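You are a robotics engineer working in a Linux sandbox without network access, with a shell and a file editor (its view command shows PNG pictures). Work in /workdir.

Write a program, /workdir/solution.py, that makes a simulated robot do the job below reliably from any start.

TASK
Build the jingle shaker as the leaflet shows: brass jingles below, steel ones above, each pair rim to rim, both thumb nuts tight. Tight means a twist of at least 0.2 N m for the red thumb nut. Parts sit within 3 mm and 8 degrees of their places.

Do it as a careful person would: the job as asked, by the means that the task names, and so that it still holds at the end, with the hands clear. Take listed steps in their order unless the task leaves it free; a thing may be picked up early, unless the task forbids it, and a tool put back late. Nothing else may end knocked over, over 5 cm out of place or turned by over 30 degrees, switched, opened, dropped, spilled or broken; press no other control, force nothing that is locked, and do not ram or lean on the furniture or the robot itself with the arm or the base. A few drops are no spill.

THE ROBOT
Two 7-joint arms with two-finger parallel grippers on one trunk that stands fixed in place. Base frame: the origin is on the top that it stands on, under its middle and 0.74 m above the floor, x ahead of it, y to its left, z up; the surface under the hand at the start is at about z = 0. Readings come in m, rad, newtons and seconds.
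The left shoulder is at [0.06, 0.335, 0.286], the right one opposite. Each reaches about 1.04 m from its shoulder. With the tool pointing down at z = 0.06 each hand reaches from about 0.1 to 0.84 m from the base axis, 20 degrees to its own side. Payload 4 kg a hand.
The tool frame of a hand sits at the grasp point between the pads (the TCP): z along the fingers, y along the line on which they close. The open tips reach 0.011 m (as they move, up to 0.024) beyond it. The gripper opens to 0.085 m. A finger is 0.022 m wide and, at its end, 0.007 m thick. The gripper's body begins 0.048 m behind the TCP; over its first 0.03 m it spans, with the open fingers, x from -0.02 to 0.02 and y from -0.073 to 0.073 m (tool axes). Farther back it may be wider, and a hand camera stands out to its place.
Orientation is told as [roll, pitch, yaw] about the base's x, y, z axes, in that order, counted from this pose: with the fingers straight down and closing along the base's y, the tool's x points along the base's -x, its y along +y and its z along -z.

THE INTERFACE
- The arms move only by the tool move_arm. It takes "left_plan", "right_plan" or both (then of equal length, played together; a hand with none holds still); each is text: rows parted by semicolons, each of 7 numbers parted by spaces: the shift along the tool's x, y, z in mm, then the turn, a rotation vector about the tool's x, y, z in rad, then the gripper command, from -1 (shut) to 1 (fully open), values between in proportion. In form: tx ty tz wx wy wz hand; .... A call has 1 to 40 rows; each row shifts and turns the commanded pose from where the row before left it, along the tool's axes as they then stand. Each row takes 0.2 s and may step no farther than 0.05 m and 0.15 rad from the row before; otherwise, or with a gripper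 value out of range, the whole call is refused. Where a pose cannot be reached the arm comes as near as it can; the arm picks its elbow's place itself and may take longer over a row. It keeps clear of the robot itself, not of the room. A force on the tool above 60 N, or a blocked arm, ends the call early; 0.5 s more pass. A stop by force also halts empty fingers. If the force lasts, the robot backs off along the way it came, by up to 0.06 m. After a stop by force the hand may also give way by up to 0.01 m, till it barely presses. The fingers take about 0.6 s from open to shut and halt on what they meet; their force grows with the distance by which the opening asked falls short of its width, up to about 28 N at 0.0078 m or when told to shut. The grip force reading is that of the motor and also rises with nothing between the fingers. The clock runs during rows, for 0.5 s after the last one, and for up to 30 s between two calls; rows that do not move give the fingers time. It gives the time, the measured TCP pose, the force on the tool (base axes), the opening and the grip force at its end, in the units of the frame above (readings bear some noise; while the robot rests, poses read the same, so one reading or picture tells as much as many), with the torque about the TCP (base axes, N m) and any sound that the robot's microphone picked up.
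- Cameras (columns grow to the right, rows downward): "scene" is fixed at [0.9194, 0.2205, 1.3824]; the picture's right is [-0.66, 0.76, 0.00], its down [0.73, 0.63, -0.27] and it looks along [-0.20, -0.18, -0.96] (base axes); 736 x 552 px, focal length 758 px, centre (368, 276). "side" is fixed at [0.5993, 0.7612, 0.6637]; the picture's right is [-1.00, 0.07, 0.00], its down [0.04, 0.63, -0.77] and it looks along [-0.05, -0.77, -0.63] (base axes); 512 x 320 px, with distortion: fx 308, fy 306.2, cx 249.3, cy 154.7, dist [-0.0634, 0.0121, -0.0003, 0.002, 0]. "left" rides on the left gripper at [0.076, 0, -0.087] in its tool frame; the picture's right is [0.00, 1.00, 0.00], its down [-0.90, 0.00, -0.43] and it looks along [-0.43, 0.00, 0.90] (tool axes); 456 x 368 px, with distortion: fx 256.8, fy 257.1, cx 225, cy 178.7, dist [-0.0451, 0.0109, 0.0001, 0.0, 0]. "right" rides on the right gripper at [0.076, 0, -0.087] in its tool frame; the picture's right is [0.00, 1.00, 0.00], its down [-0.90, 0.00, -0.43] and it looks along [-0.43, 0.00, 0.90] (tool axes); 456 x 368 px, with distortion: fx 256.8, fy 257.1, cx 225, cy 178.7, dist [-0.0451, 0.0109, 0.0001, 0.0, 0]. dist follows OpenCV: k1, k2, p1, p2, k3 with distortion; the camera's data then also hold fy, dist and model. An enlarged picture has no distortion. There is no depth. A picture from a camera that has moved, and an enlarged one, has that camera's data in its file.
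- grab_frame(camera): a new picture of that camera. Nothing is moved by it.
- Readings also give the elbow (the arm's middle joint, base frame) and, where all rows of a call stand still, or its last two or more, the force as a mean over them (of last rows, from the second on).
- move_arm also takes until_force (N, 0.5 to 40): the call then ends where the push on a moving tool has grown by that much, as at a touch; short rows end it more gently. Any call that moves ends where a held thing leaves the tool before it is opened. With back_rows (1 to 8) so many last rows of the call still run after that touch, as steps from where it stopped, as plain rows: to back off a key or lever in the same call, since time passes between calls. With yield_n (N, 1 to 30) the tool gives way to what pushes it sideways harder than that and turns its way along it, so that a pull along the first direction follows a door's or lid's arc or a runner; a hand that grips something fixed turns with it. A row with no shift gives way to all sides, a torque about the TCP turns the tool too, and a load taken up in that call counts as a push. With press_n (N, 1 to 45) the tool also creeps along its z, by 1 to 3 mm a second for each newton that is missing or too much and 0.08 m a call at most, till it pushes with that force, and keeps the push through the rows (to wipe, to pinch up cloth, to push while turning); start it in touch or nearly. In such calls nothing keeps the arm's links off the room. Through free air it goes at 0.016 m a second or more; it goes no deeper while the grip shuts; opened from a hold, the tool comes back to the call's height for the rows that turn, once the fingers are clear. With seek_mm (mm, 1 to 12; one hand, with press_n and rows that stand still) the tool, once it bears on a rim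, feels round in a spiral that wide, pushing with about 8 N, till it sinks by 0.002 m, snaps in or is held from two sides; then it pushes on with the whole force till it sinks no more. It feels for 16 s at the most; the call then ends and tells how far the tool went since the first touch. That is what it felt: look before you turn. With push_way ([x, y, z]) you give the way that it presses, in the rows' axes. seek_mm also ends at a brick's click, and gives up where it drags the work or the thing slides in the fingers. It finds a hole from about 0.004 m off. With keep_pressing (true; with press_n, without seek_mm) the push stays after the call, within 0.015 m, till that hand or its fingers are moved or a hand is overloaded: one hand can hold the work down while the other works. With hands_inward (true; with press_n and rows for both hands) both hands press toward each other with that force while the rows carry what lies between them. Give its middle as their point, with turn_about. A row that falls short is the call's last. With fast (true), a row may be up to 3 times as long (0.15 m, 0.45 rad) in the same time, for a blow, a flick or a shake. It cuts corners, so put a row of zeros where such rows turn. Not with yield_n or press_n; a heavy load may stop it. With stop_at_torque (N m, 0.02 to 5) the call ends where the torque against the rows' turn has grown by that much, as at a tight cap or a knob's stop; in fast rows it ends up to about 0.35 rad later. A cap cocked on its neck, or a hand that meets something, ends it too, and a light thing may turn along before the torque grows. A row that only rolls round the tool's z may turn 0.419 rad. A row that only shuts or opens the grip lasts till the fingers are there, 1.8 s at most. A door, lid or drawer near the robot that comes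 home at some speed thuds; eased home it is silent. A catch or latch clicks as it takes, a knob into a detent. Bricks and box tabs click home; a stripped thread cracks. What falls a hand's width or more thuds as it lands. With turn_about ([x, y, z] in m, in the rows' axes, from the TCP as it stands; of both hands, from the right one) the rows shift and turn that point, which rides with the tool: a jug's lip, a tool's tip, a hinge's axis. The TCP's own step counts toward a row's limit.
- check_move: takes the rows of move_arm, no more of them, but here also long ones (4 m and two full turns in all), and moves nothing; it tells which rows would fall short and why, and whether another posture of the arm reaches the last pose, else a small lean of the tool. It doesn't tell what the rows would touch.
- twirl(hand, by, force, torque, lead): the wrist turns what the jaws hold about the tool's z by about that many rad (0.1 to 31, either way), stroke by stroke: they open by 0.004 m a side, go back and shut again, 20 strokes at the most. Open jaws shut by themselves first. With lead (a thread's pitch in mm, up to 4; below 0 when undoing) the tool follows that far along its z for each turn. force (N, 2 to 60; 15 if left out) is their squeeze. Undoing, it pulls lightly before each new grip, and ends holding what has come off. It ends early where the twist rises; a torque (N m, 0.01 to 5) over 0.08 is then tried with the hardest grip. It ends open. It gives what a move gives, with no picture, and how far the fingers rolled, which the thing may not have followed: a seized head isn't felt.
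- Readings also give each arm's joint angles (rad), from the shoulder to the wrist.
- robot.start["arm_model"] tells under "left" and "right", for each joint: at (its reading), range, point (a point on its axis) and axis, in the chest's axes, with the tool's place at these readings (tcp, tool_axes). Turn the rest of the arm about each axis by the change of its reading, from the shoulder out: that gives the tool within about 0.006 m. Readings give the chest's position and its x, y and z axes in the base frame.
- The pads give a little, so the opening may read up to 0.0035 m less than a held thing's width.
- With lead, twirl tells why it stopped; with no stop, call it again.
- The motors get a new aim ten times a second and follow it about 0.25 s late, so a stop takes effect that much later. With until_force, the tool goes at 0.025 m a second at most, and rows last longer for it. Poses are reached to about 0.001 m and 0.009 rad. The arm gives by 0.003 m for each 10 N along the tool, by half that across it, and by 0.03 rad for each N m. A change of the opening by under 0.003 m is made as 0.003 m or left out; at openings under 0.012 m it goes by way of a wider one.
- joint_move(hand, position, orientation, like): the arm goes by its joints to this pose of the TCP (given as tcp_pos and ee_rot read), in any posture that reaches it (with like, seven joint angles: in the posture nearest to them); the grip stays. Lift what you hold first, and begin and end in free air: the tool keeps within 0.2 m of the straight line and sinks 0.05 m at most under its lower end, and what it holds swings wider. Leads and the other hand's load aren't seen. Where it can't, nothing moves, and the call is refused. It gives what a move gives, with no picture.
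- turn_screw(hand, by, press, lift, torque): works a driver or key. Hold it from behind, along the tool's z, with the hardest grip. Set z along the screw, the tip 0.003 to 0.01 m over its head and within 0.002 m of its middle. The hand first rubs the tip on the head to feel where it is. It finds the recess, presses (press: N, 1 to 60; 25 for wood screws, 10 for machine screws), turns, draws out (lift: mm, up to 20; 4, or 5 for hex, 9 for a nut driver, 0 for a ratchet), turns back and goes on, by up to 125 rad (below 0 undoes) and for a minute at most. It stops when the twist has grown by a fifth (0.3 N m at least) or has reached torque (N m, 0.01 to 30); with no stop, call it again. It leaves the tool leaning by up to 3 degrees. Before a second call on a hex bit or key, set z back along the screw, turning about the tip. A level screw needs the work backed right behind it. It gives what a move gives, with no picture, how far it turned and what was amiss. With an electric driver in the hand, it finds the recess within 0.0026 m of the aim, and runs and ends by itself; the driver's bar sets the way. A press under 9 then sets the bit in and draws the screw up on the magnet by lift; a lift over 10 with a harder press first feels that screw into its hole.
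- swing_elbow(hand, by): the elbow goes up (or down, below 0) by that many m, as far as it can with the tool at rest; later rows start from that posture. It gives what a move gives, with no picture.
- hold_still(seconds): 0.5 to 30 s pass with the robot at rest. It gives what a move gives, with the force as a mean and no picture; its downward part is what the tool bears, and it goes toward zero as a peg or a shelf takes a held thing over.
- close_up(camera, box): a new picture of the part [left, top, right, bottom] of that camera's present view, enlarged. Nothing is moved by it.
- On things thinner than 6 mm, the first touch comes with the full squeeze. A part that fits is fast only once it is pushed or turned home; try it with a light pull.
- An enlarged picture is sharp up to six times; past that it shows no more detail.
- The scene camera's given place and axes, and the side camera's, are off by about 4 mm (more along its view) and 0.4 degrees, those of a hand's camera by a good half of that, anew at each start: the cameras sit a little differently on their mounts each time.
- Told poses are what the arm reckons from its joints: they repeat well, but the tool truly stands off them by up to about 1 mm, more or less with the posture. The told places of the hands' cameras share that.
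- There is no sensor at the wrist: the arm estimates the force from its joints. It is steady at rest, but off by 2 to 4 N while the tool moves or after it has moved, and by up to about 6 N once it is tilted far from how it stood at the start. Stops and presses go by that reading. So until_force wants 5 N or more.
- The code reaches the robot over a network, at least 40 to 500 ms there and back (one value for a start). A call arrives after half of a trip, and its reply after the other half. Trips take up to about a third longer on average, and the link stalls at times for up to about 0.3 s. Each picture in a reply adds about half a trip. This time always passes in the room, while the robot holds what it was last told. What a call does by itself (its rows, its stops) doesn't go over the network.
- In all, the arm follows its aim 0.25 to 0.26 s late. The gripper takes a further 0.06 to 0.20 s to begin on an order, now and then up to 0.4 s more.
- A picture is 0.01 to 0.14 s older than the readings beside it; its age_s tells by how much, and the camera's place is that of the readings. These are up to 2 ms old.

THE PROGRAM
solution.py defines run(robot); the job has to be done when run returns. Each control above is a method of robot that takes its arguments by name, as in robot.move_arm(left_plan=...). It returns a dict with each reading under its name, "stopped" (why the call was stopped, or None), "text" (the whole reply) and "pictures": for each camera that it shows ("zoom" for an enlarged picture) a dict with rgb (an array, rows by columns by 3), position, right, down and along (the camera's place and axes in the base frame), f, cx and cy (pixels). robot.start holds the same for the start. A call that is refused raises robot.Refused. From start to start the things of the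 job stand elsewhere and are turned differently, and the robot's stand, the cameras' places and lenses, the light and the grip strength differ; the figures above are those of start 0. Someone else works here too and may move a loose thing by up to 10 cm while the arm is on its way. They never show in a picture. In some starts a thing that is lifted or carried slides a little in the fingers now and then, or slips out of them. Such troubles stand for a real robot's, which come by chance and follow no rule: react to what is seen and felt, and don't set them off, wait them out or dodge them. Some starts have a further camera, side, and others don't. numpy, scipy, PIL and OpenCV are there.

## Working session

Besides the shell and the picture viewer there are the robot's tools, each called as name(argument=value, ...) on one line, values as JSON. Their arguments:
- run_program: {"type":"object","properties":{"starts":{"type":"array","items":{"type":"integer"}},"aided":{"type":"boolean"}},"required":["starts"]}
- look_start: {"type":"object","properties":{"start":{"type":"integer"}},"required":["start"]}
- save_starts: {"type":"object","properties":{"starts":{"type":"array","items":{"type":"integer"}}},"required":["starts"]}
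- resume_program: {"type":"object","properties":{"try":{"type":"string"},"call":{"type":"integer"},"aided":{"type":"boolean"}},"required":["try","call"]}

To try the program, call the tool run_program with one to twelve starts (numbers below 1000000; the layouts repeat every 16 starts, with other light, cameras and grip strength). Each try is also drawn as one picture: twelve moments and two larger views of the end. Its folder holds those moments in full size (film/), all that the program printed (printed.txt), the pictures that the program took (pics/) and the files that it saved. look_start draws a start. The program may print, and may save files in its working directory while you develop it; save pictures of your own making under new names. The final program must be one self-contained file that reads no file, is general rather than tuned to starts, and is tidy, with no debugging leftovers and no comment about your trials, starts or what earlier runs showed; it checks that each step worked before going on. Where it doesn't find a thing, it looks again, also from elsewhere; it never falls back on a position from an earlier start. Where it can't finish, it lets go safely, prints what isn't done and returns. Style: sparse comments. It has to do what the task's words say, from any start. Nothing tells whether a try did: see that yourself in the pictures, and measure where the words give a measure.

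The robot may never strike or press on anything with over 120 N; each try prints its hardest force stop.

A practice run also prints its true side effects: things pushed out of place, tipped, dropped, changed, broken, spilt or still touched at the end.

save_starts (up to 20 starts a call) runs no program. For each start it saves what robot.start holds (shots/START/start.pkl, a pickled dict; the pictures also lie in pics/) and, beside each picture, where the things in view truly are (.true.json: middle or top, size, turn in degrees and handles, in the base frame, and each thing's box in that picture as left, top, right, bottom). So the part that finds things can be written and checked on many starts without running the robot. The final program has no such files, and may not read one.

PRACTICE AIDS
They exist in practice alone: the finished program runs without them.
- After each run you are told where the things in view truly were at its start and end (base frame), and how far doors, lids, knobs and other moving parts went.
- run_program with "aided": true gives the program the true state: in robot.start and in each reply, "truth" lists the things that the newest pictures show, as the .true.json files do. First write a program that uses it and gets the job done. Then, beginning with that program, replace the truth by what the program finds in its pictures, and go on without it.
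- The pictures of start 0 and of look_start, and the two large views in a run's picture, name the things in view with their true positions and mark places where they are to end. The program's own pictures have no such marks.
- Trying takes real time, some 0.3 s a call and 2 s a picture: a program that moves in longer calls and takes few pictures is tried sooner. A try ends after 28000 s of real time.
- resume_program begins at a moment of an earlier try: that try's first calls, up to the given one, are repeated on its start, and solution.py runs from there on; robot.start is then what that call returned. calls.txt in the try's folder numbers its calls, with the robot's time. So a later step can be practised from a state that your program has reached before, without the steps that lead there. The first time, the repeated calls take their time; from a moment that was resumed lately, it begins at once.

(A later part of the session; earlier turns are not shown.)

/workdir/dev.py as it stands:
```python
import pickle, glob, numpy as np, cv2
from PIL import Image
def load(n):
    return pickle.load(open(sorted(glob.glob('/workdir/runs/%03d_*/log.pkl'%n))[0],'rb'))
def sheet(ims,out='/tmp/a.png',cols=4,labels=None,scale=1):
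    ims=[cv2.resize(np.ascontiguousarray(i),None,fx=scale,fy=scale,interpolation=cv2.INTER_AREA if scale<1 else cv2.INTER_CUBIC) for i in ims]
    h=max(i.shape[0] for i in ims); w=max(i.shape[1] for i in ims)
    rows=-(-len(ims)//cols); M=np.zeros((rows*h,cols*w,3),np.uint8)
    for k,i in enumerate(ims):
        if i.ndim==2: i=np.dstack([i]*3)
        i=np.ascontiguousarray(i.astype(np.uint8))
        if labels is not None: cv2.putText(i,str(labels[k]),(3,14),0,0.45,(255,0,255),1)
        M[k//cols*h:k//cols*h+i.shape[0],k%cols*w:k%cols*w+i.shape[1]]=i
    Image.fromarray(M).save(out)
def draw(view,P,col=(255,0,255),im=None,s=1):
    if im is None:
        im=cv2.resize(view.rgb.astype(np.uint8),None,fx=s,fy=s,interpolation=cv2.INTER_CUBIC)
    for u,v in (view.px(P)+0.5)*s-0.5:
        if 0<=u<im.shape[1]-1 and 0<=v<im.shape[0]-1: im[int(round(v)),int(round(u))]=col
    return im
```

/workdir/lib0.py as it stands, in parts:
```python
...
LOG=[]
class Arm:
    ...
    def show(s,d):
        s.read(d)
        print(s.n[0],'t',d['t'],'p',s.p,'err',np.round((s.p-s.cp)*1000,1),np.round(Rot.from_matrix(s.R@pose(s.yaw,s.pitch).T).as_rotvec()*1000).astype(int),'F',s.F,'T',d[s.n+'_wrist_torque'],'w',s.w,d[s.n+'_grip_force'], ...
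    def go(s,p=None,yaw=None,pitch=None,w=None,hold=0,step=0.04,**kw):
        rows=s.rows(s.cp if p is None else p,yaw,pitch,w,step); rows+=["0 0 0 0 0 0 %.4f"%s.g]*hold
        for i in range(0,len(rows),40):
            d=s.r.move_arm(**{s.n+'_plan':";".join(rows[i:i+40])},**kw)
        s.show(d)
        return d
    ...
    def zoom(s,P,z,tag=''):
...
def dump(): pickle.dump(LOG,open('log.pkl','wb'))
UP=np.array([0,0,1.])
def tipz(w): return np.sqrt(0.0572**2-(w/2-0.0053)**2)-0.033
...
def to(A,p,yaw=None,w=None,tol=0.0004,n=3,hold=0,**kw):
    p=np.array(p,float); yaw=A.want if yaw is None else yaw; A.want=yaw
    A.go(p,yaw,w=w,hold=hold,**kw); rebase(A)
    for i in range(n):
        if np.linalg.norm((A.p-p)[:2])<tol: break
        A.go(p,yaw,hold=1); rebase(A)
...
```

```bash
cd /workdir && grep -E '^[lr] t' runs/008_start0/printed.txt | cut -c1-330 | head -32; python3 -c "
from dev import *
L=load(8)
sheet([p['rgb'] for p in L[:8]],cols=4,labels=[p['tag'] for p in L],scale=0.9)
"
```

```text
r t 1.8 p [ 0.45   -0.2999  0.1993] err [ 0.   0.1 -0.7] [3 2 2] F [ 2.   0.6 -0.1] T [-0.15, 0.3, -0.05] w 0.0851 0.0 q [-0.37  0.38 -0.59  1.83  0.25  1.    2.82]  
l t 4.0 p [0.4855 0.2258 0.1232] err [-0.1  0.7 -0.7] [-3  2  5] F [-0.8  0.6  0. ] T [-0.15, -0.22, -0.11] w 0.0417 0.0 q [ 0.02  0.55 -0.31  1.8   0.22  0.83  1.7 ]  
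l t 5.1 p [0.486  0.2246 0.0576] err [ 0.4 -0.5  0. ] [-3  2  2] F [-0.2  2.   1.5] T [-0.39, -0.03, -0.02] w 0.0417 0.0 q [ 0.05  0.67 -0.27  1.86  0.27  0.65  1.65]  
l t 6.2 p [0.4857 0.2248 0.0576] err [ 0.1 -0.3  0. ] [-4  0  2] F [0.1 1.9 1.9] T [-0.38, 0.03, -0.03] w 0.0417 0.0 q [ 0.05  0.67 -0.27  1.86  0.27  0.65  1.65]  
l t 7.3 p [0.4854 0.2244 0.0374] err [-0.2 -0.7 -0.2] [-3  2  2] F [-0.2  1.9  1.2] T [-0.34, 0.0, 0.12] w 0.0417 0.1 q [ 0.07  0.71 -0.25  1.87  0.29  0.6   1.64]  
l t 8.4 p [0.4855 0.2245 0.0379] err [-0.1 -0.6  0.3] [-4  0  2] F [-0.2  2.1  1.5] T [-0.36, -0.01, 0.11] w 0.0417 0.1 q [ 0.06  0.71 -0.26  1.87  0.29  0.6   1.64]  
l t 9.4 p [0.4861 0.2255 0.0376] err [0.5 0.4 0. ] [-4  0  2] F [-0.2  1.8  1.1] T [-0.36, -0.06, 0.03] w 0.0417 0.1 q [ 0.06  0.71 -0.26  1.87  0.29  0.6   1.64]  
l t 11.3 p [0.4861 0.2255 0.0376] err [0.3 0.3 0. ] [-4  0 -7] F [-0.5  1.4  1.3] T [-0.32, -0.1, -0.06] w 0.0269 27.8 q [ 0.06  0.71 -0.26  1.87  0.29  0.6   1.65]  
l t 12.8 p [0.485  0.2254 0.0528] err [-0.8  0.2  0.2] [-4  0 -7] F [-0.6  1.3 -0.3] T [-0.11, -0.06, -0.15] w 0.0269 27.6 q [ 0.05  0.68 -0.27  1.86  0.28  0.63  1.65]  
l t 14.2 p [0.4853 0.2259 0.1605] err [-0.5  0.7  0.5] [-4  0 -8] F [-1.2  1.6  0.2] T [-0.23, -0.27, -0.07] w 0.0269 27.1 q [ 0.01  0.49 -0.33  1.75  0.19  0.93  1.74]  
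l t 16.6 p [0.5993 0.1005 0.1995] err [-0.7  0.5 -0.5] [-1  0 -8] F [-0.2  0.9  0.8] T [-0.23, -0.1, 0.04] w 0.0269 27.8 q [ 0.33  0.75 -0.14  1.11  0.1   1.29  1.01]  
l t 20.7 p [0.5985 0.4824 0.4397] err [ -1.5 -17.6 -10.3] [  1 -10  -1] F [0.1 1.  0.8] T [-0.27, 0.02, -0.09] w 0.0269 27.4 q [-0.3   0.73 -0.12  0.34  0.09  2.06  1.73]  
l t 21.7 p [0.5978 0.4822 0.4391] err [ -1.6 -10.8  -6.8] [629  41   7] F [-0.3  1.4 -0.3] T [-0.22, 0.05, -0.05] w 0.0269 27.7 q [-0.35  0.73 -0.15  0.36  0.03  2.05  1.72]  
l t 25.4 p [0.5971 0.4832 0.4375] err [-2.3 -9.8 -8.4] [632  41   2] F [-0.5  3.7  0.1] T [-0.22, 0.29, -0.13] w 0.0269 27.5 q [0.41 0.74 0.34 1.13 1.06 1.69 1.24]  
l t 28.7 p [0.5879 0.3242 0.0341] err [ -12.1  224.2 -165.9] [672  61  15] F [-5.5 17.2 47.2] T [0.16, 1.14, -0.14] w 0.0263 27.8 q [0.37 1.04 0.04 1.33 0.62 1.18 0.76]  
l t 30.0 p [0.5812 0.3208 0.0363] err [ 175.   284.7 -103.4] [ 752   -4 -342] F [-0.5  2.5  6.8] T [-0.47, 0.07, -0.24] w 0.0263 27.9 q [0.46 0.98 0.07 1.56 0.82 1.   0.49] stopped in row 4 (left hand): the force on the tool passed its limit at 66 N (the readings are from after the stop); the commanded pose is now the measured o
l t 31.4 p [0.5289 0.2676 0.0372] err [ 122.7  231.6 -102.5] [ 783  -49 -270] F [-2.2  3.   7.3] T [-0.17, 0.07, -0.31] w 0.0263 28.1 q [0.62 0.96 0.08 1.65 0.79 1.03 0.27] stopped in row 4 (left hand): the force on the tool passed its limit at 61 N (the readings are from after the stop); the commanded pose is now the measured o
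l t 32.8 p [0.4908 0.2141 0.0377] err [ 84.6 178.  -94. ] [ 819  -88 -196] F [-0.7  0.3  8.2] T [-0.42, 0.15, -0.11] w 0.0263 28.2 q [0.76 0.98 0.07 1.62 0.72 1.12 0.12] stopped in row 3 (left hand): the force on the tool passed its limit at 63 N (the readings are from after the stop); the commanded pose is now the measured one 
l t 34.2 p [0.4547 0.1595 0.037 ] err [ 48.5 123.4 -94.7] [ 879 -115 -129] F [13.4 13.5 49.9] T [0.4, 0.35, -0.4] w 0.0263 28.0 q [0.89 1.04 0.06 1.53 0.65 1.27 0.  ]  {'stops so far': '3, the hardest at 66 N'}
l t 35.3 p [0.4615 0.1163 0.0384] err [ 55.3  80.2 -93.3] [ 865 -184 -148] F [-2.   1.6  9.4] T [-0.33, 0.19, -0.11] w 0.0263 27.8 q [ 0.94  1.07  0.04  1.44  0.67  1.31 -0.03] stopped in row 3 (left hand): the force on the tool passed its limit at 61 N (the readings are from after the stop); the commanded pose is now the measur
l t 36.6 p [0.4352 0.0755 0.0385] err [ 29.   39.4 -93.2] [ 873 -213 -104] F [ 1.7  8.  16. ] T [-0.35, 0.13, -0.31] w 0.0263 27.9 q [ 1.02  1.1   0.03  1.35  0.62  1.4  -0.09]  {'stops so far': '4, the hardest at 66 N'}
l t 38.0 p [0.4352 0.0756 0.0384] err [ 17.4  23.8 -54.5] [ 869 -225  -76] F [ 1.   6.2 16.3] T [-0.31, 0.16, -0.26] w 0.0263 27.5 q [ 1.02  1.1   0.03  1.36  0.62  1.4  -0.09]  {'stops so far': '4, the hardest at 66 N'}
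l t 39.3 p [0.4352 0.0756 0.0384] err [ 17.4  23.8 -53. ] [ 866 -224  -75] F [ 0.5  5.3 18.3] T [-0.44, 0.19, -0.3] w 0.0263 27.6 q [ 1.02  1.1   0.03  1.36  0.62  1.4  -0.09]  {'stops so far': '4, the hardest at 66 N'}
l t 40.6 p [0.4353 0.0757 0.0384] err [ 17.5  23.9 -51.5] [ 865 -223  -76] F [-1.4  4.2 20.8] T [-0.45, 0.24, -0.28] w 0.0263 28.3 q [ 1.02  1.1   0.03  1.36  0.62  1.4  -0.09]  {'stops so far': '4, the hardest at 66 N'}
l t 41.8 p [0.4353 0.0757 0.0384] err [ 17.5  23.9 -50. ] [ 864 -225  -76] F [-0.5  3.2 22.2] T [-0.31, 0.25, -0.24] w 0.0263 28.0 q [ 1.02  1.1   0.03  1.36  0.62  1.39 -0.09]  {'stops so far': '4, the hardest at 66 N'}
l t 83.0 p [0.4302 0.0613 0.052 ] err [ 12.4   9.5 -36.4] [ 780 -389  318] F [-0.1  1.7 -0.7] T [-0.33, -0.03, -0.1] w 0.0 22.2 q [ 1.08  1.07  0.12  1.34  0.53  1.39 -0.44] the grip shut on nothing {'stops so far': '4, the hardest at 66 N', 'fingers rolled': 0.541, 'strokes': 1}
l t 85.4 p [0.4302 0.0613 0.052 ] err [ 12.4   9.5 -36.4] [ 780 -389  318] F [ 0.   1.5 -0.5] T [-0.31, 0.0, -0.07] w 0.0 22.8 q [ 1.08  1.07  0.12  1.34  0.53  1.39 -0.44] the jaws are shut, and hold nothing {'stops so far': '4, the hardest at 66 N', 'fingers rolled': 0.0, 'strokes': 0}
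l t 87.8 p [0.4302 0.0613 0.052 ] err [ 12.4   9.5 -36.4] [ 780 -389  318] F [ 0.1  1.5 -0.8] T [-0.28, -0.02, -0.06] w 0.0 22.1 q [ 1.08  1.07  0.12  1.34  0.53  1.39 -0.44] the jaws are shut, and hold nothing {'stops so far': '4, the hardest at 66 N', 'fingers rolled': 0.0, 'strokes': 0}
l t 90.2 p [0.4302 0.0613 0.052 ] err [ 12.4   9.5 -36.4] [ 780 -389  318] F [-0.4  1.6 -0.5] T [-0.32, -0.06, -0.12] w 0.0 22.8 q [ 1.08  1.07  0.12  1.34  0.53  1.39 -0.44] the jaws are shut, and hold nothing {'stops so far': '4, the hardest at 66 N', 'fingers rolled': 0.0, 'strokes': 0}
l t 92.6 p [0.4302 0.0613 0.052 ] err [ 12.4   9.5 -36.4] [ 780 -389  318] F [ 0.1  1.5 -0.6] T [-0.3, -0.01, -0.06] w 0.0 22.4 q [ 1.08  1.07  0.12  1.34  0.53  1.39 -0.44] the jaws are shut, and hold nothing {'stops so far': '4, the hardest at 66 N', 'fingers rolled': 0.0, 'strokes': 0}
```

View /tmp/a.png

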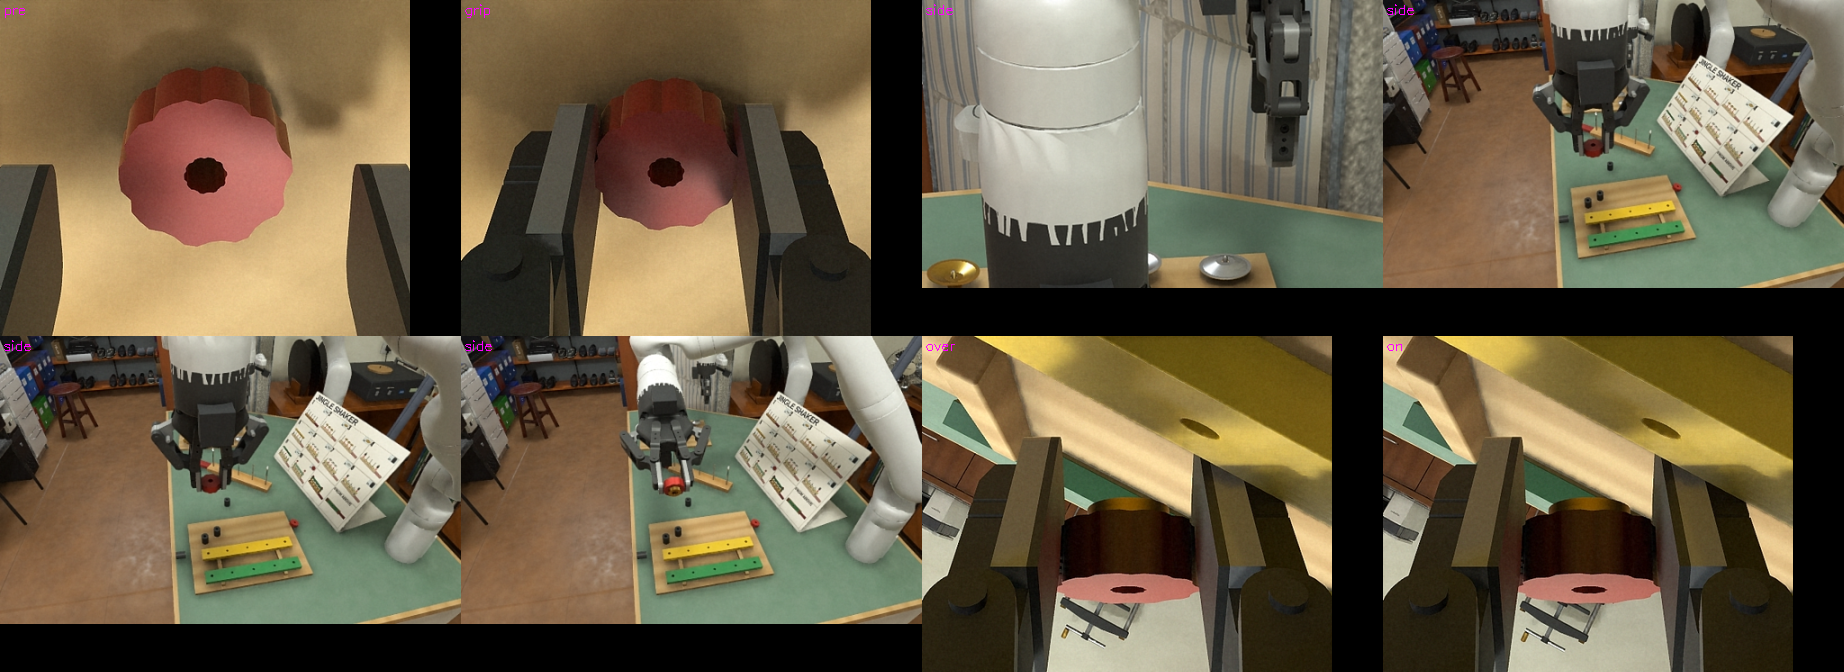

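```bash
cd /workdir && cat lib0.py > solution.py && cat >> solution.py <<'EOF'
def run(robot):
    L=Arm(robot,'left'); R=Arm(robot,'right')
    N=np.array([0.48564,0.22508,0.0239]); B=np.array([0.40621,0.03605,0.101])
    dz=tipz(0.026)-0.010
    R.go([0.45,-0.3,0.2])
    to(L,N+UP*0.1,1.0,w=0.042,n=0); to(L,N+UP*(dz+0.02),n=1)
    to(L,N+UP*dz,n=2); L.go(w=0,hold=3); L.zoom(N,3,'grip')
    L.go(L.cp+UP*0.015,step=0.005); L.go([*L.cp[:2],0.16])
    to(L,B+UP*(dz+0.015+0.01),2.0,n=1); to(L,B+UP*(dz+0.015+0.002),n=3); L.zoom(L.p+L.R@[0,0,dz],3,'over')
    for k in range(4): L.go(L.cp-UP*0.0015,hold=2)
    L.zoom(L.p+L.R@[0,0,dz],3,'on')
    def sd():
        d=robot.close_up(camera='side',box=[290,100,360,150]); LOG.append(dict(d['pictures']['zoom'],tag='side'))
    sd()
    for by in (3,6.3,6.3,25,25,25):
        d=robot.twirl(hand='left',by=by,lead=1.0,torque=0.3); L.show(d); L.zoom(L.p+L.R@[0,0,dz],3,'tw'); sd()
    print(d['text'])
    dump()
EOF
```

```text
(no output)
```

run_program(starts=[0])

```text
start 0: the program ran to its end; ended at 244 s after 38 calls; force stops 0; side effects: none; picture: runs/009_start0/film.png
truly, at the start (base frame, m): shaker frame middle [0.533, -0.049, 0.051], turned -34.0 degrees; brass jingle middle [0.696, -0.418, 0.025], turned -178.0 degrees; brass jingle middle [0.693, -0.342, 0.025], turned -178.0 degrees; brass jingle middle [0.69, -0.266, 0.025], turned -178.0 degrees; brass jingle middle [0.62, -0.421, 0.021], turned -178.0 degrees; brass jingle middle [0.617, -0.345, 0.021], turned -178.0 degrees; brass jingle middle [0.614, -0.269, 0.021], turned -178.0 degrees; shaker spacer middle [0.548, 0.11, 0.013], turned 4.0 degrees; shaker spacer middle [0.622, 0.264, 0.022], turned -173.0 degrees; yellow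 shaker rail middle [0.506, 0.308, 0.026], turned -173.0 degrees; steel jingle middle [0.544, -0.424, 0.025], turned -178.0 degrees; steel jingle middle [0.541, -0.348, 0.025], turned -178.0 degrees; steel jingle middle [0.538, -0.272, 0.025], turned -178.0 degrees; steel jingle middle [0.468, -0.427, 0.021], turned -178.0 degrees; steel jingle middle [0.465, -0.351, 0.021], turned -178.0 degrees; steel jingle middle [0.462, -0.275, 0.021], turned -178.0 degrees
truly, at the end (base frame, m): shaker frame middle [0.501, -0.081, 0.051], turned -57.0 degrees; brass jingle middle [0.696, -0.419, 0.025], turned -178.0 degrees; brass jingle middle [0.693, -0.343, 0.025], turned -178.0 degrees; brass jingle middle [0.689, -0.267, 0.025], turned -178.0 degrees; brass jingle middle [0.62, -0.422, 0.021], turned -178.0 degrees; brass jingle middle [0.617, -0.346, 0.021], turned -178.0 degrees; brass jingle middle [0.614, -0.27, 0.021], turned -178.0 degrees; shaker spacer middle [0.548, 0.11, 0.013], turned 4.0 degrees; shaker spacer middle [0.622, 0.264, 0.022], turned -173.0 degrees; yellow shaker rail middle [0.506, 0.308, 0.026], turned -173.0 degrees; steel jingle middle [0.544, -0.425, 0.025], turned -178.0 degrees; steel jingle middle [0.541, -0.349, 0.025], turned -178.0 degrees; steel jingle middle [0.538, -0.273, 0.025], turned -178.0 degrees; steel jingle middle [0.468, -0.429, 0.021], turned -178.0 degrees; steel jingle middle [0.465, -0.353, 0.021], turned -178.0 degrees; steel jingle middle [0.462, -0.277, 0.021], turned -178.0 degrees
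7.8 q [ 0.64  0.55 -0.09  1.75  0.06  0.85  0.38]  
l t 22.3 p [0.406  0.036  0.1254] err [-0.1 -0.2 -0.4] [ 1 -2  1] F [-0.4  1.3  1. ] T [-0.29, -0.04, 0.0] w 0.0269 27.5 q [ 0.64  0.55 -0.09  1.75  0.06  0.84  0.38]  
l t 31.8 p [0.407  0.0359 0.1255] err [ 0.9 -0.3 -0.3] [   -5    -3 -3003] F [-0.4  1.1  1.4] T [-0.13, -0.13, -0.04] w 0.0409 0.0 q [ 0.11  0.79 -0.99  1.72  0.74  1.05  2.79]  {'fingers rolled': 3.002, 'strokes': 2}
l t 64.0 p [0.4074 0.0375 0.124 ] err [ 1.3  1.3 -1.8] [    2    -4 -3017] F [-0.5  0.5  1. ] T [-0.07, -0.06, -0.1] w 0.0409 0.1 q [ 0.08  0.82 -1.04  1.73  0.8   1.08  2.76]  {'fingers rolled': 6.301, 'strokes': 3}
l t 96.3 p [0.4082 0.0367 0.1226] err [ 2.1  0.6 -3.2] [    2    -4 -3036] F [0.5 2.1 0.8] T [-0.3, 0.06, -0.1] w 0.0409 0.1 q [ 0.08  0.83 -1.06  1.73  0.82  1.08  2.77]  {'fingers rolled': 6.301, 'strokes': 3}
l t 168.1 p [0.4107 0.0372 0.1213] err [ 4.6  1.  -4.5] [  11   10 3081] F [-0.3  1.7  0.8] T [-0.21, -0.12, -0.04] w 0.0409 0.1 q [ 0.05  0.87 -1.11  1.72  0.85  1.12  2.92]  {'fingers rolled': 15.882, 'strokes': 6}
l t 230.9 p [0.4115 0.0379 0.1196] err [ 5.4  1.8 -6.2] [ -12    3 -626] F [-0.7  0.  -0.9] T [-0.04, -0.18, -0.05] w 0.0403 0.0 q [ 0.38  0.62 -0.46  1.74  0.33  0.86  0.78] the twist at the wrist rose to the torque asked for {'fingers rolled': 9.634, 'strokes': 6}
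l t 243.3 p [0.4112 0.0379 0.1196] err [ 5.1  1.8 -6.2] [  -10    -1 -1018] F [-1.1  1.2  2. ] T [-0.17, -0.18, -0.13] w 0.0395 0.0 q [ 0.32  0.64 -0.56  1.74  0.42  0.88  1.1 ] the twist at the wrist rose to the torque asked for {'fingers rolled': 0.209, 'strokes': 2}
t: 243.3
left_tcp_pos: [0.4112, 0.0379, 0.1196]
left_ee_rot: [-0.002, 0.009, 0.983]
left_contact_force: [-1.1, 1.2, 2.0]
left_mean force: [-1.07, 1.21, 1.88]
left_wrist_torque: [-0.17, -0.18, -0.13]
left_width: 0.0395
left_grip_force: 0.0
left_joint angles: [0.318, 0.641, -0.565, 1.735, 0.415, 0.883, 1.101]
left_elbow: [0.298, 0.2592, 0.6249]
right_tcp_pos: [0.4503, -0.3, 0.2]
right_ee_rot: [0.002, 0.0, 0.002]
right_contact_force: [1.6, 0.6, -0.1]
right_mean force: [1.57, 0.53, -0.16]
right_wrist_torque: [-0.14, 0.27, -0.09]
right_width: 0.0851
right_grip_force: 0.1
right_joint angles: [-0.372, 0.382, -0.595, 1.833, 0.25, 1.002, 2.819]
right_elbow: [0.2011, -0.392, 0.678]
chest position: [0.0, -0.0001, 0.2859]
chest axes: [[1.0, 0.0, 0.0], [0.0, 1.0, 0.0], [0.0, 0.0, 1.0]]
fingers rolled: 0.209
strokes: 2
stopped: the twist at the wrist rose to the torque asked for
```

```bash
cd /workdir && grep -E '^[lr] t' runs/009_start0/printed.txt | cut -c1-330 | sed -n 9,22p; python3 -c "
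from dev import *
L=load(9)
sheet([p['rgb'] for p in L],cols=5,labels=[p['tag'] for p in L],scale=0.8)
"
```

```text
l t 12.9 p [0.4852 0.2256 0.1603] err [-0.5  0.4  0.3] [-4  0  1] F [ 0.2  0.6 -0.1] T [-0.1, 0.03, 0.01] w 0.0269 27.8 q [ 0.01  0.49 -0.32  1.75  0.18  0.93  1.73]  
l t 15.2 p [0.405  0.0362 0.1396] err [-1.2  0.2 -0.1] [ 3 -1 -5] F [-0.9  1.9  0.1] T [-0.23, -0.1, 0.04] w 0.0269 27.7 q [ 0.64  0.53 -0.09  1.73  0.06  0.88  0.39]  
l t 16.2 p [0.4056 0.0355 0.1401] err [-0.6 -0.6  0.4] [ 1 -2  2] F [0.6 1.2 0.1] T [-0.11, 0.07, 0.11] w 0.0269 28.1 q [ 0.64  0.53 -0.09  1.73  0.06  0.88  0.38]  
l t 17.1 p [0.406  0.0363 0.1319] err [-0.2  0.3  0.2] [0 0 2] F [0.  0.1 0.1] T [0.04, -0.01, 0.12] w 0.0269 27.4 q [ 0.64  0.54 -0.09  1.74  0.06  0.86  0.38]  
l t 18.6 p [0.4059 0.0361 0.1309] err [-0.2 -0.1  0.6] [ 1 -2  1] F [-0.3  1.   0.8] T [-0.19, -0.04, 0.1] w 0.0269 27.8 q [ 0.64  0.55 -0.09  1.74  0.06  0.86  0.38]  
l t 19.8 p [0.406  0.0359 0.1286] err [-0.1 -0.3 -0.2] [ 1 -2  1] F [-1.3  1.   0.9] T [-0.21, -0.24, 0.02] w 0.0269 27.7 q [ 0.64  0.55 -0.09  1.74  0.06  0.85  0.38]  
l t 21.1 p [0.4059 0.036  0.1277] err [-0.2 -0.2  0.4] [ 1 -2  1] F [-0.9  1.1  0.9] T [-0.26, -0.18, 0.01] w 0.0269 27.8 q [ 0.64  0.55 -0.09  1.75  0.06  0.85  0.38]  
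l t 22.3 p [0.406  0.036  0.1254] err [-0.1 -0.2 -0.4] [ 1 -2  1] F [-0.4  1.3  1. ] T [-0.29, -0.04, 0.0] w 0.0269 27.5 q [ 0.64  0.55 -0.09  1.75  0.06  0.84  0.38]  
l t 31.8 p [0.407  0.0359 0.1255] err [ 0.9 -0.3 -0.3] [   -5    -3 -3003] F [-0.4  1.1  1.4] T [-0.13, -0.13, -0.04] w 0.0409 0.0 q [ 0.11  0.79 -0.99  1.72  0.74  1.05  2.79]  {'fingers rolled': 3.002, 'strokes': 2}
l t 64.0 p [0.4074 0.0375 0.124 ] err [ 1.3  1.3 -1.8] [    2    -4 -3017] F [-0.5  0.5  1. ] T [-0.07, -0.06, -0.1] w 0.0409 0.1 q [ 0.08  0.82 -1.04  1.73  0.8   1.08  2.76]  {'fingers rolled': 6.301, 'strokes': 3}
l t 96.3 p [0.4082 0.0367 0.1226] err [ 2.1  0.6 -3.2] [    2    -4 -3036] F [0.5 2.1 0.8] T [-0.3, 0.06, -0.1] w 0.0409 0.1 q [ 0.08  0.83 -1.06  1.73  0.82  1.08  2.77]  {'fingers rolled': 6.301, 'strokes': 3}
l t 168.1 p [0.4107 0.0372 0.1213] err [ 4.6  1.  -4.5] [  11   10 3081] F [-0.3  1.7  0.8] T [-0.21, -0.12, -0.04] w 0.0409 0.1 q [ 0.05  0.87 -1.11  1.72  0.85  1.12  2.92]  {'fingers rolled': 15.882, 'strokes': 6}
l t 230.9 p [0.4115 0.0379 0.1196] err [ 5.4  1.8 -6.2] [ -12    3 -626] F [-0.7  0.  -0.9] T [-0.04, -0.18, -0.05] w 0.0403 0.0 q [ 0.38  0.62 -0.46  1.74  0.33  0.86  0.78] the twist at the wrist rose to the torque asked for {'fingers rolled': 9.634, 'strokes': 6}
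l t 243.3 p [0.4112 0.0379 0.1196] err [ 5.1  1.8 -6.2] [  -10    -1 -1018] F [-1.1  1.2  2. ] T [-0.17, -0.18, -0.13] w 0.0395 0.0 q [ 0.32  0.64 -0.56  1.74  0.42  0.88  1.1 ] the twist at the wrist rose to the torque asked for {'fingers rolled': 0.209, 'strokes': 2}
```

View /tmp/a.png

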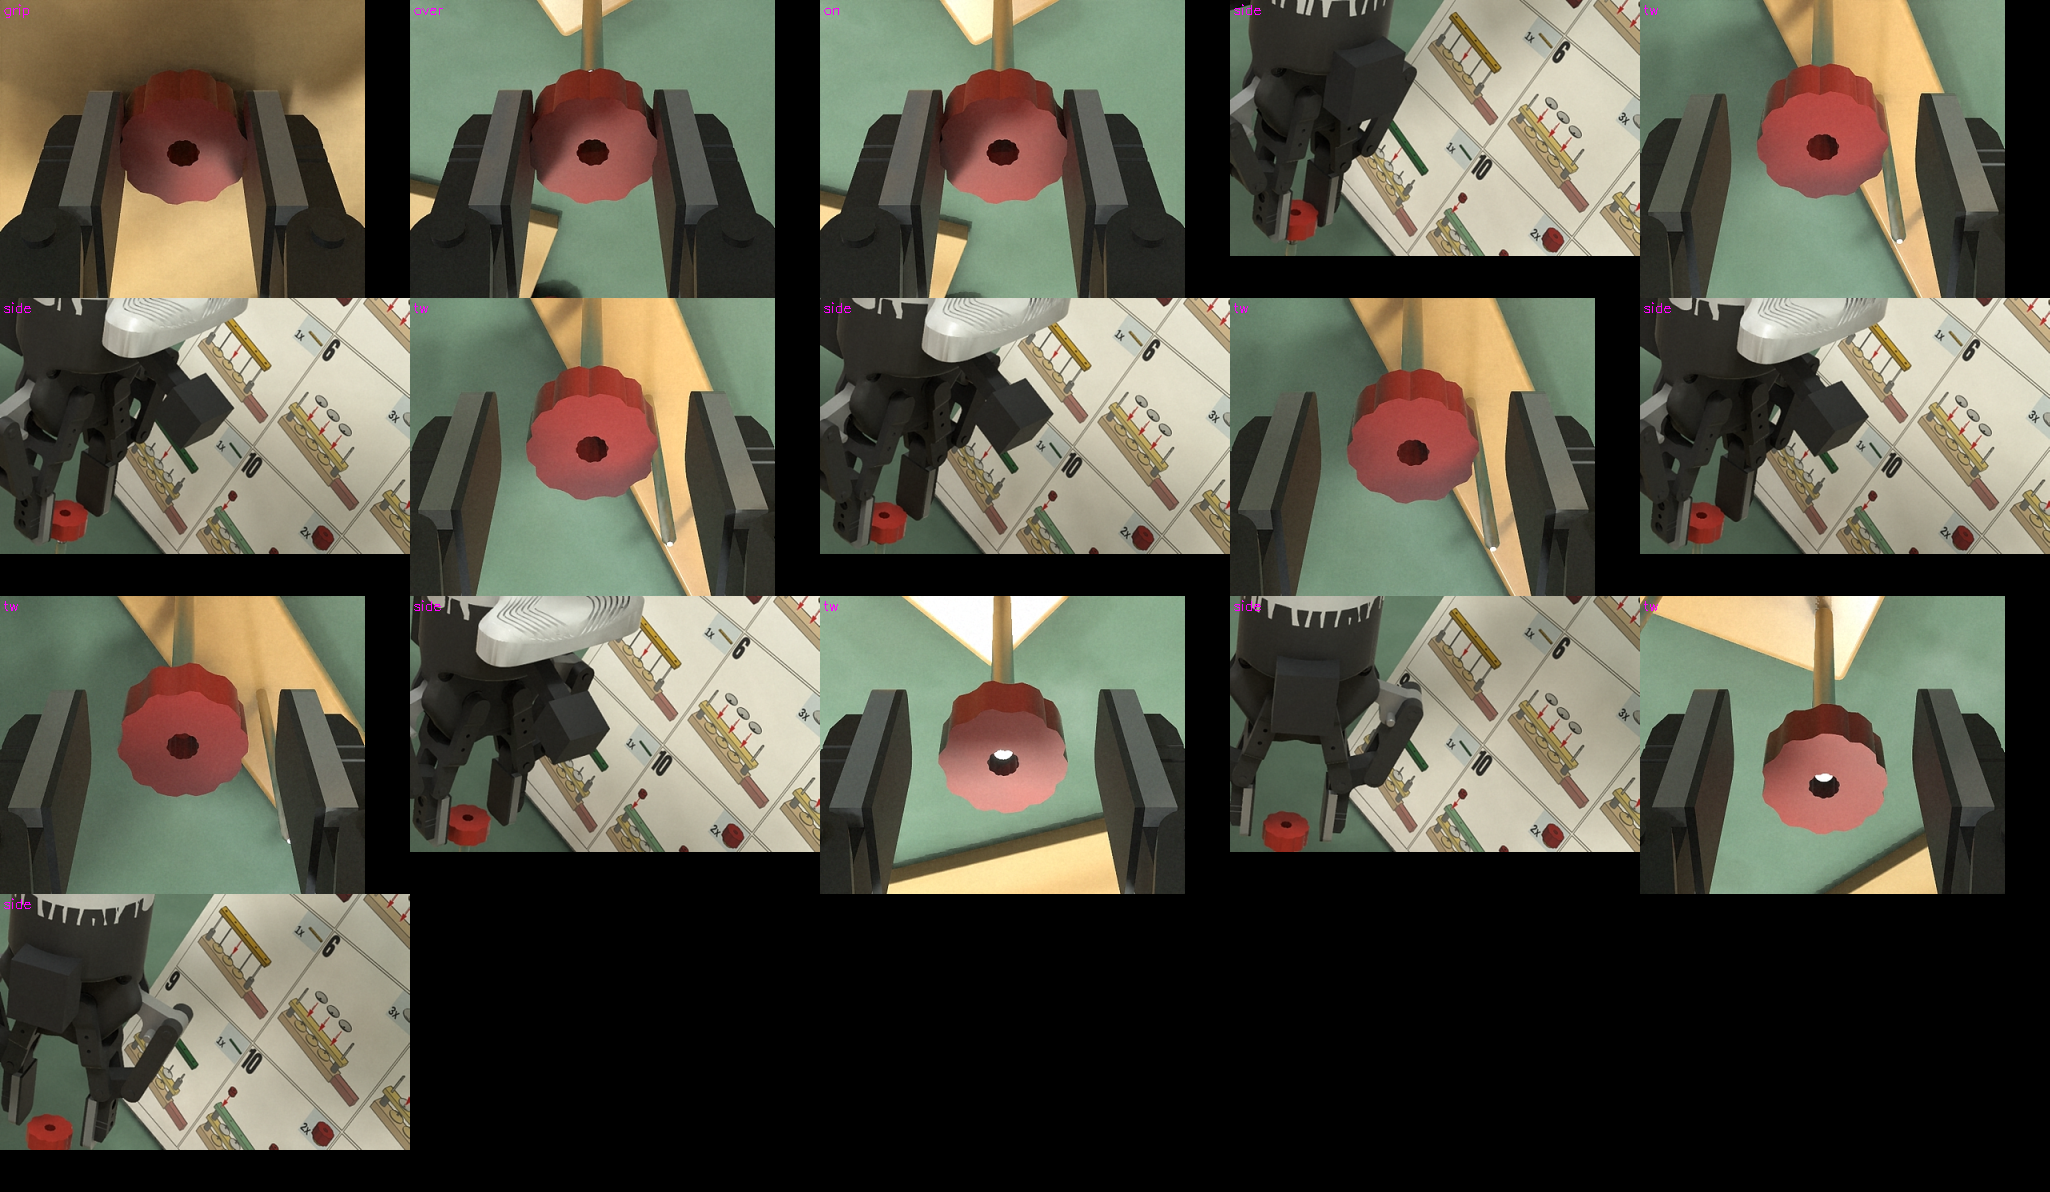

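```bash
cd /workdir && python3 -c "
import pickle,glob,numpy as np
np.set_printoptions(suppress=True,linewidth=200,precision=2)
for s in [0,1,2,3,4,5,6,7,8,9,10,11,12,13,14,15,16,18,26,28,42,1002,50010]:
    d=pickle.load(open('shots/%d/start.pkl'%s,'rb'))
    print(s,list(d['pictures']),*[(np.array(d[h+'_tcp_pos']),np.array(d[h+'_ee_rot']),np.array(d[h+'_joint angles'])) for h in ('left','right')])
print(d['arm_model']); print(d['chest position'],d['chest axes'])
" | sed 's/array//g'
```

```text
0 ['scene', 'right', 'left', 'side'] (([0.44, 0.14, 0.28]), ([0., 0., 0.]), ([ 0.01,  0.36, -0.64,  1.58,  0.22,  1.28,  2.46])) (([ 0.44, -0.15,  0.31]), ([0., 0., 0.]), ([-0.02,  0.34, -0.67,  1.5 ,  0.21,  1.38,  2.48]))
1 ['scene', 'right', 'left', 'side'] (([0.49, 0.24, 0.27]), ([ 0., -0.,  0.]), ([-0.35,  0.48, -0.87,  1.53,  0.37,  1.31,  2.58])) (([ 0.48, -0.25,  0.33]), ([ 0., -0., -0.]), ([-0.51,  0.52, -1.17,  1.41,  0.48,  1.51,  2.51]))
2 ['scene', 'right', 'left', 'side'] (([0.43, 0.15, 0.37]), ([ 0., -0., -0.]), ([ 0.04,  0.28, -0.55,  1.39,  0.14,  1.51,  2.56])) (([ 0.43, -0.16,  0.33]), ([ 0., -0.,  0.]), ([-0.08,  0.31, -0.69,  1.5 ,  0.2 ,  1.4 ,  2.52]))
3 ['scene', 'right', 'left', 'side'] (([0.44, 0.14, 0.27]), ([0., 0., 0.]), ([ 0.01,  0.38, -0.64,  1.59,  0.24,  1.25,  2.45])) (([ 0.47, -0.28,  0.26]), ([ 0., -0., -0.]), ([-0.7 ,  0.7 , -1.43,  1.65,  0.7 ,  1.42,  2.33]))
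4 ['scene', 'right', 'left', 'side'] (([0.45, 0.1 , 0.32]), ([ 0.,  0., -0.]), ([ 0.23,  0.37, -0.44,  1.4 ,  0.16,  1.4 ,  2.47])) (([ 0.48, -0.26,  0.32]), ([ 0., -0., -0.]), ([-0.61,  0.56, -1.31,  1.46,  0.54,  1.52,  2.46]))
5 ['scene', 'right', 'left', 'side'] (([0.44, 0.13, 0.32]), ([0., 0., 0.]), ([ 0.02,  0.37, -0.67,  1.44,  0.23,  1.42,  2.44])) (([ 0.49, -0.24,  0.24]), ([0., 0., 0.]), ([-0.35,  0.5 , -0.85,  1.59,  0.39,  1.23,  2.56]))
6 ['scene', 'right', 'left', 'side'] (([0.51, 0.17, 0.24]), ([ 0., -0.,  0.]), ([-0.17,  0.59, -0.84,  1.45,  0.45,  1.29,  2.44])) (([ 0.37, -0.27,  0.34]), ([0., 0., 0.]), ([ 2.07, -0.54,  1.28,  1.76,  0.51,  1.55,  2.29]))
7 ['scene', 'right', 'left', 'side'] (([0.43, 0.15, 0.32]), ([ 0., -0.,  0.]), ([ 0.04,  0.3 , -0.55,  1.5 ,  0.15,  1.39,  2.55])) (([ 0.48, -0.25,  0.28]), ([ 0., -0.,  0.]), ([-0.54,  0.58, -1.2 ,  1.55,  0.55,  1.39,  2.44]))
8 ['scene', 'right', 'left', 'side'] (([0.43, 0.17, 0.28]), ([0., 0., 0.]), ([-0.04,  0.32, -0.61,  1.64,  0.19,  1.24,  2.54])) (([ 0.43, -0.17,  0.3 ]), ([ 0.,  0., -0.]), ([-0.17,  0.33, -0.78,  1.58,  0.24,  1.33,  2.49]))
9 ['scene', 'right', 'left', 'side'] (([0.5 , 0.22, 0.26]), ([ 0., -0.,  0.]), ([-0.38,  0.57, -1.03,  1.51,  0.5 ,  1.34,  2.45])) (([ 0.43, -0.15,  0.33]), ([0., 0., 0.]), ([-0.04,  0.33, -0.68,  1.47,  0.21,  1.42,  2.5 ]))
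10 ['scene', 'right', 'left', 'side'] (([0.41, 0.21, 0.28]), ([ 0., -0.,  0.]), ([-0.13,  0.21, -0.54,  1.74,  0.11,  1.23,  2.7 ])) (([ 0.44, -0.15,  0.29]), ([-0.,  0.,  0.]), ([-0.04,  0.36, -0.69,  1.55,  0.23,  1.32,  2.46]))
11 ['scene', 'right', 'left', 'side'] (([0.42, 0.18, 0.31]), ([ 0.,  0., -0.]), ([-0.18,  0.3 , -0.78,  1.57,  0.22,  1.36,  2.52])) (([ 0.51, -0.3 ,  0.28]), ([ 0.,  0., -0.]), ([-0.59,  0.57, -1.08,  1.49,  0.51,  1.39,  2.62]))
12 ['scene', 'right', 'left', 'side'] (([0.45, 0.08, 0.3 ]), ([0., 0., 0.]), ([ 0.32,  0.41, -0.36,  1.39,  0.14,  1.37,  2.46])) (([ 0.47, -0.27,  0.33]), ([ 0.,  0., -0.]), ([-0.64,  0.53, -1.29,  1.45,  0.51,  1.54,  2.5 ]))
13 ['scene', 'right', 'left', 'side'] (([0.44, 0.14, 0.32]), ([0., 0., 0.]), ([-0.02,  0.35, -0.68,  1.47,  0.22,  1.41,  2.47])) (([ 0.49, -0.24,  0.31]), ([ 0., -0.,  0.]), ([-0.49,  0.54, -1.14,  1.46,  0.49,  1.45,  2.49]))
14 ['scene', 'right', 'left', 'side'] (([0.43, 0.15, 0.35]), ([0., 0., 0.]), ([ 0.03,  0.3 , -0.57,  1.42,  0.16,  1.47,  2.54])) (([ 0.44, -0.13,  0.3 ]), ([0., 0., 0.]), ([-0.02,  0.39, -0.73,  1.49,  0.26,  1.37,  2.42]))
15 ['scene', 'right', 'left', 'side'] (([0.45, 0.11, 0.25]), ([-0., -0.,  0.]), ([ 0.11,  0.43, -0.59,  1.57,  0.26,  1.21,  2.4 ])) (([ 0.47, -0.28,  0.3 ]), ([ 0., -0.,  0.]), ([-0.7 ,  0.63, -1.43,  1.55,  0.63,  1.51,  2.4 ]))
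16 ['scene', 'right', 'left', 'side'] (([0.48, 0.25, 0.25]), ([ 0., -0.,  0.]), ([-0.38,  0.48, -0.86,  1.6 ,  0.38,  1.23,  2.59])) (([ 0.48, -0.25,  0.31]), ([ 0., -0.,  0.]), ([-0.52,  0.54, -1.16,  1.48,  0.49,  1.45,  2.49]))
18 ['scene', 'right', 'left', 'side'] (([0.41, 0.2 , 0.38]), ([ 0., -0.,  0.]), ([-0.25,  0.22, -0.77,  1.45,  0.15,  1.53,  2.63])) (([ 0.4 , -0.23,  0.38]), ([0., 0., 0.]), ([-0.76,  0.33, -1.41,  1.52,  0.33,  1.56,  2.5 ]))
26 ['scene', 'right', 'left', 'side'] (([0.51, 0.32, 0.3 ]), ([0., 0., 0.]), ([-0.69,  0.7 , -1.35,  1.41,  0.68,  1.55,  2.53])) (([ 0.43, -0.63,  0.34]), ([-0.,  0.,  0.]), ([-0.41,  0.4 ,  0.43,  1.25, -0.16,  1.52, -2.33]))
28 ['scene', 'right', 'left', 'side'] (([0.43, 0.16, 0.32]), ([0., 0., 0.]), ([-0.07,  0.32, -0.69,  1.5 ,  0.2 ,  1.39,  2.51])) (([ 0.41, -0.2 ,  0.34]), ([0., 0., 0.]), ([-0.44,  0.3 , -1.05,  1.56,  0.27,  1.44,  2.51]))
42 ['scene', 'right', 'left', 'side'] (([0.42, 0.18, 0.33]), ([0., 0., 0.]), ([-0.15,  0.28, -0.73,  1.53,  0.19,  1.4 ,  2.55])) (([ 0.43, -0.17,  0.26]), ([ 0., -0.,  0.]), ([-0.2 ,  0.38, -0.84,  1.68,  0.3 ,  1.21,  2.43]))
1002 ['scene', 'right', 'left', 'side'] (([0.41, 0.22, 0.3 ]), ([0., 0., 0.]), ([-0.34,  0.23, -0.81,  1.7 ,  0.17,  1.29,  2.65])) (([ 0.43, -0.16,  0.26]), ([ 0., -0.,  0.]), ([-0.05,  0.36, -0.66,  1.66,  0.23,  1.21,  2.48]))
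50010 ['scene', 'right', 'left', 'side'] (([0.5 , 0.22, 0.25]), ([-0.,  0.,  0.]), ([-0.35,  0.56, -0.95,  1.54,  0.47,  1.28,  2.47])) (([ 0.44, -0.12,  0.3 ]), ([ 0., -0.,  0.]), ([ 0.06,  0.37, -0.62,  1.48,  0.22,  1.36,  2.45]))
{'left': {'at': [-0.34715, 0.5613, -0.95173, 1.54374, 0.46897, 1.28002, 2.47243], 'range': [[-3.05433, 3.05433], [-2.19911, 2.19911], [-3.05433, 3.05433], [0.03491, 2.53073], [-3.05433, 3.05433], [-2.04204, 2.04204], [-3.05433, 3.05433]], 'point': [[0.06, 0.33, -0.1283], [0.0582, 0.3351, 0.0], [0.1613, 0.3791, 0.1781], [0.2637, 0.4123, 0.359], [0.4177, 0.2836, 0.3022], [0.4972, 0.2205, 0.2719], [0.4972, 0.2202, 0.1044]], 'axis': [[0.0, 0.0, -1.0], [-0.3401, 0.9404, 0.0], [0.5006, 0.1811, 0.8466], [0.451, 0.7802, -0.4335], [0.7522, -0.5936, -0.2858], [0.6194, 0.7851, -0.0005], [0.0003, -0.0009, -1.0]], 'slides': [False, False, False, False, False, False, False], 'tcp': [0.4972, 0.2201, -0.0376], 'tool_axes': [[-1.0, -0.0013, -0.0003], [-0.0013, 1.0, -0.0009], [0.0003, -0.0009, -1.0]]}, 'right': {'at': [0.06266, 0.37385, -0.61959, 1.47882, 0.21869, 1.35717, 2.44608], 'range': [[-3.05433, 3.05433], [-2.19911, 2.19911], [-3.05433, 3.05433], [0.03491, 2.53073], [-3.05433, 3.05433], [-2.04204, 2.04204], [-3.05433, 3.05433]], 'point': [[0.06, -0.33, -0.1283], [0.0603, -0.3354, 0.0], [0.1374, -0.3369, 0.1959], [0.2103, -0.3271, 0.3931], [0.363, -0.1916, 0.3506], [0.4424, -0.1251, 0.3283], [0.4425, -0.1248, 0.1608]], 'axis': [[0.0, 0.0, 1.0], [-0.0626, 0.998, 0.0], [-0.3644, -0.0229, -0.9309], [-0.5905, 0.7787, 0.212], [-0.7505, -0.6265, 0.2104], [-0.6408, 0.7677, -0.0001], [-0.0013, -0.001, 1.0]], 'slides': [False, False, False, False, False, False, False], 'tcp': [0.4427, -0.1247, 0.0188], 'tool_axes': [[-1.0, -0.0001, -0.0013], [-0.0001, 1.0, 0.001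], [0.0013, 0.001, -1.0]]}}
[0.0001, 0.0001, 0.286] [[1.0, 0.0004, 0.0], [-0.0004, 1.0, 0.0], [0.0, 0.0, 1.0]]
```

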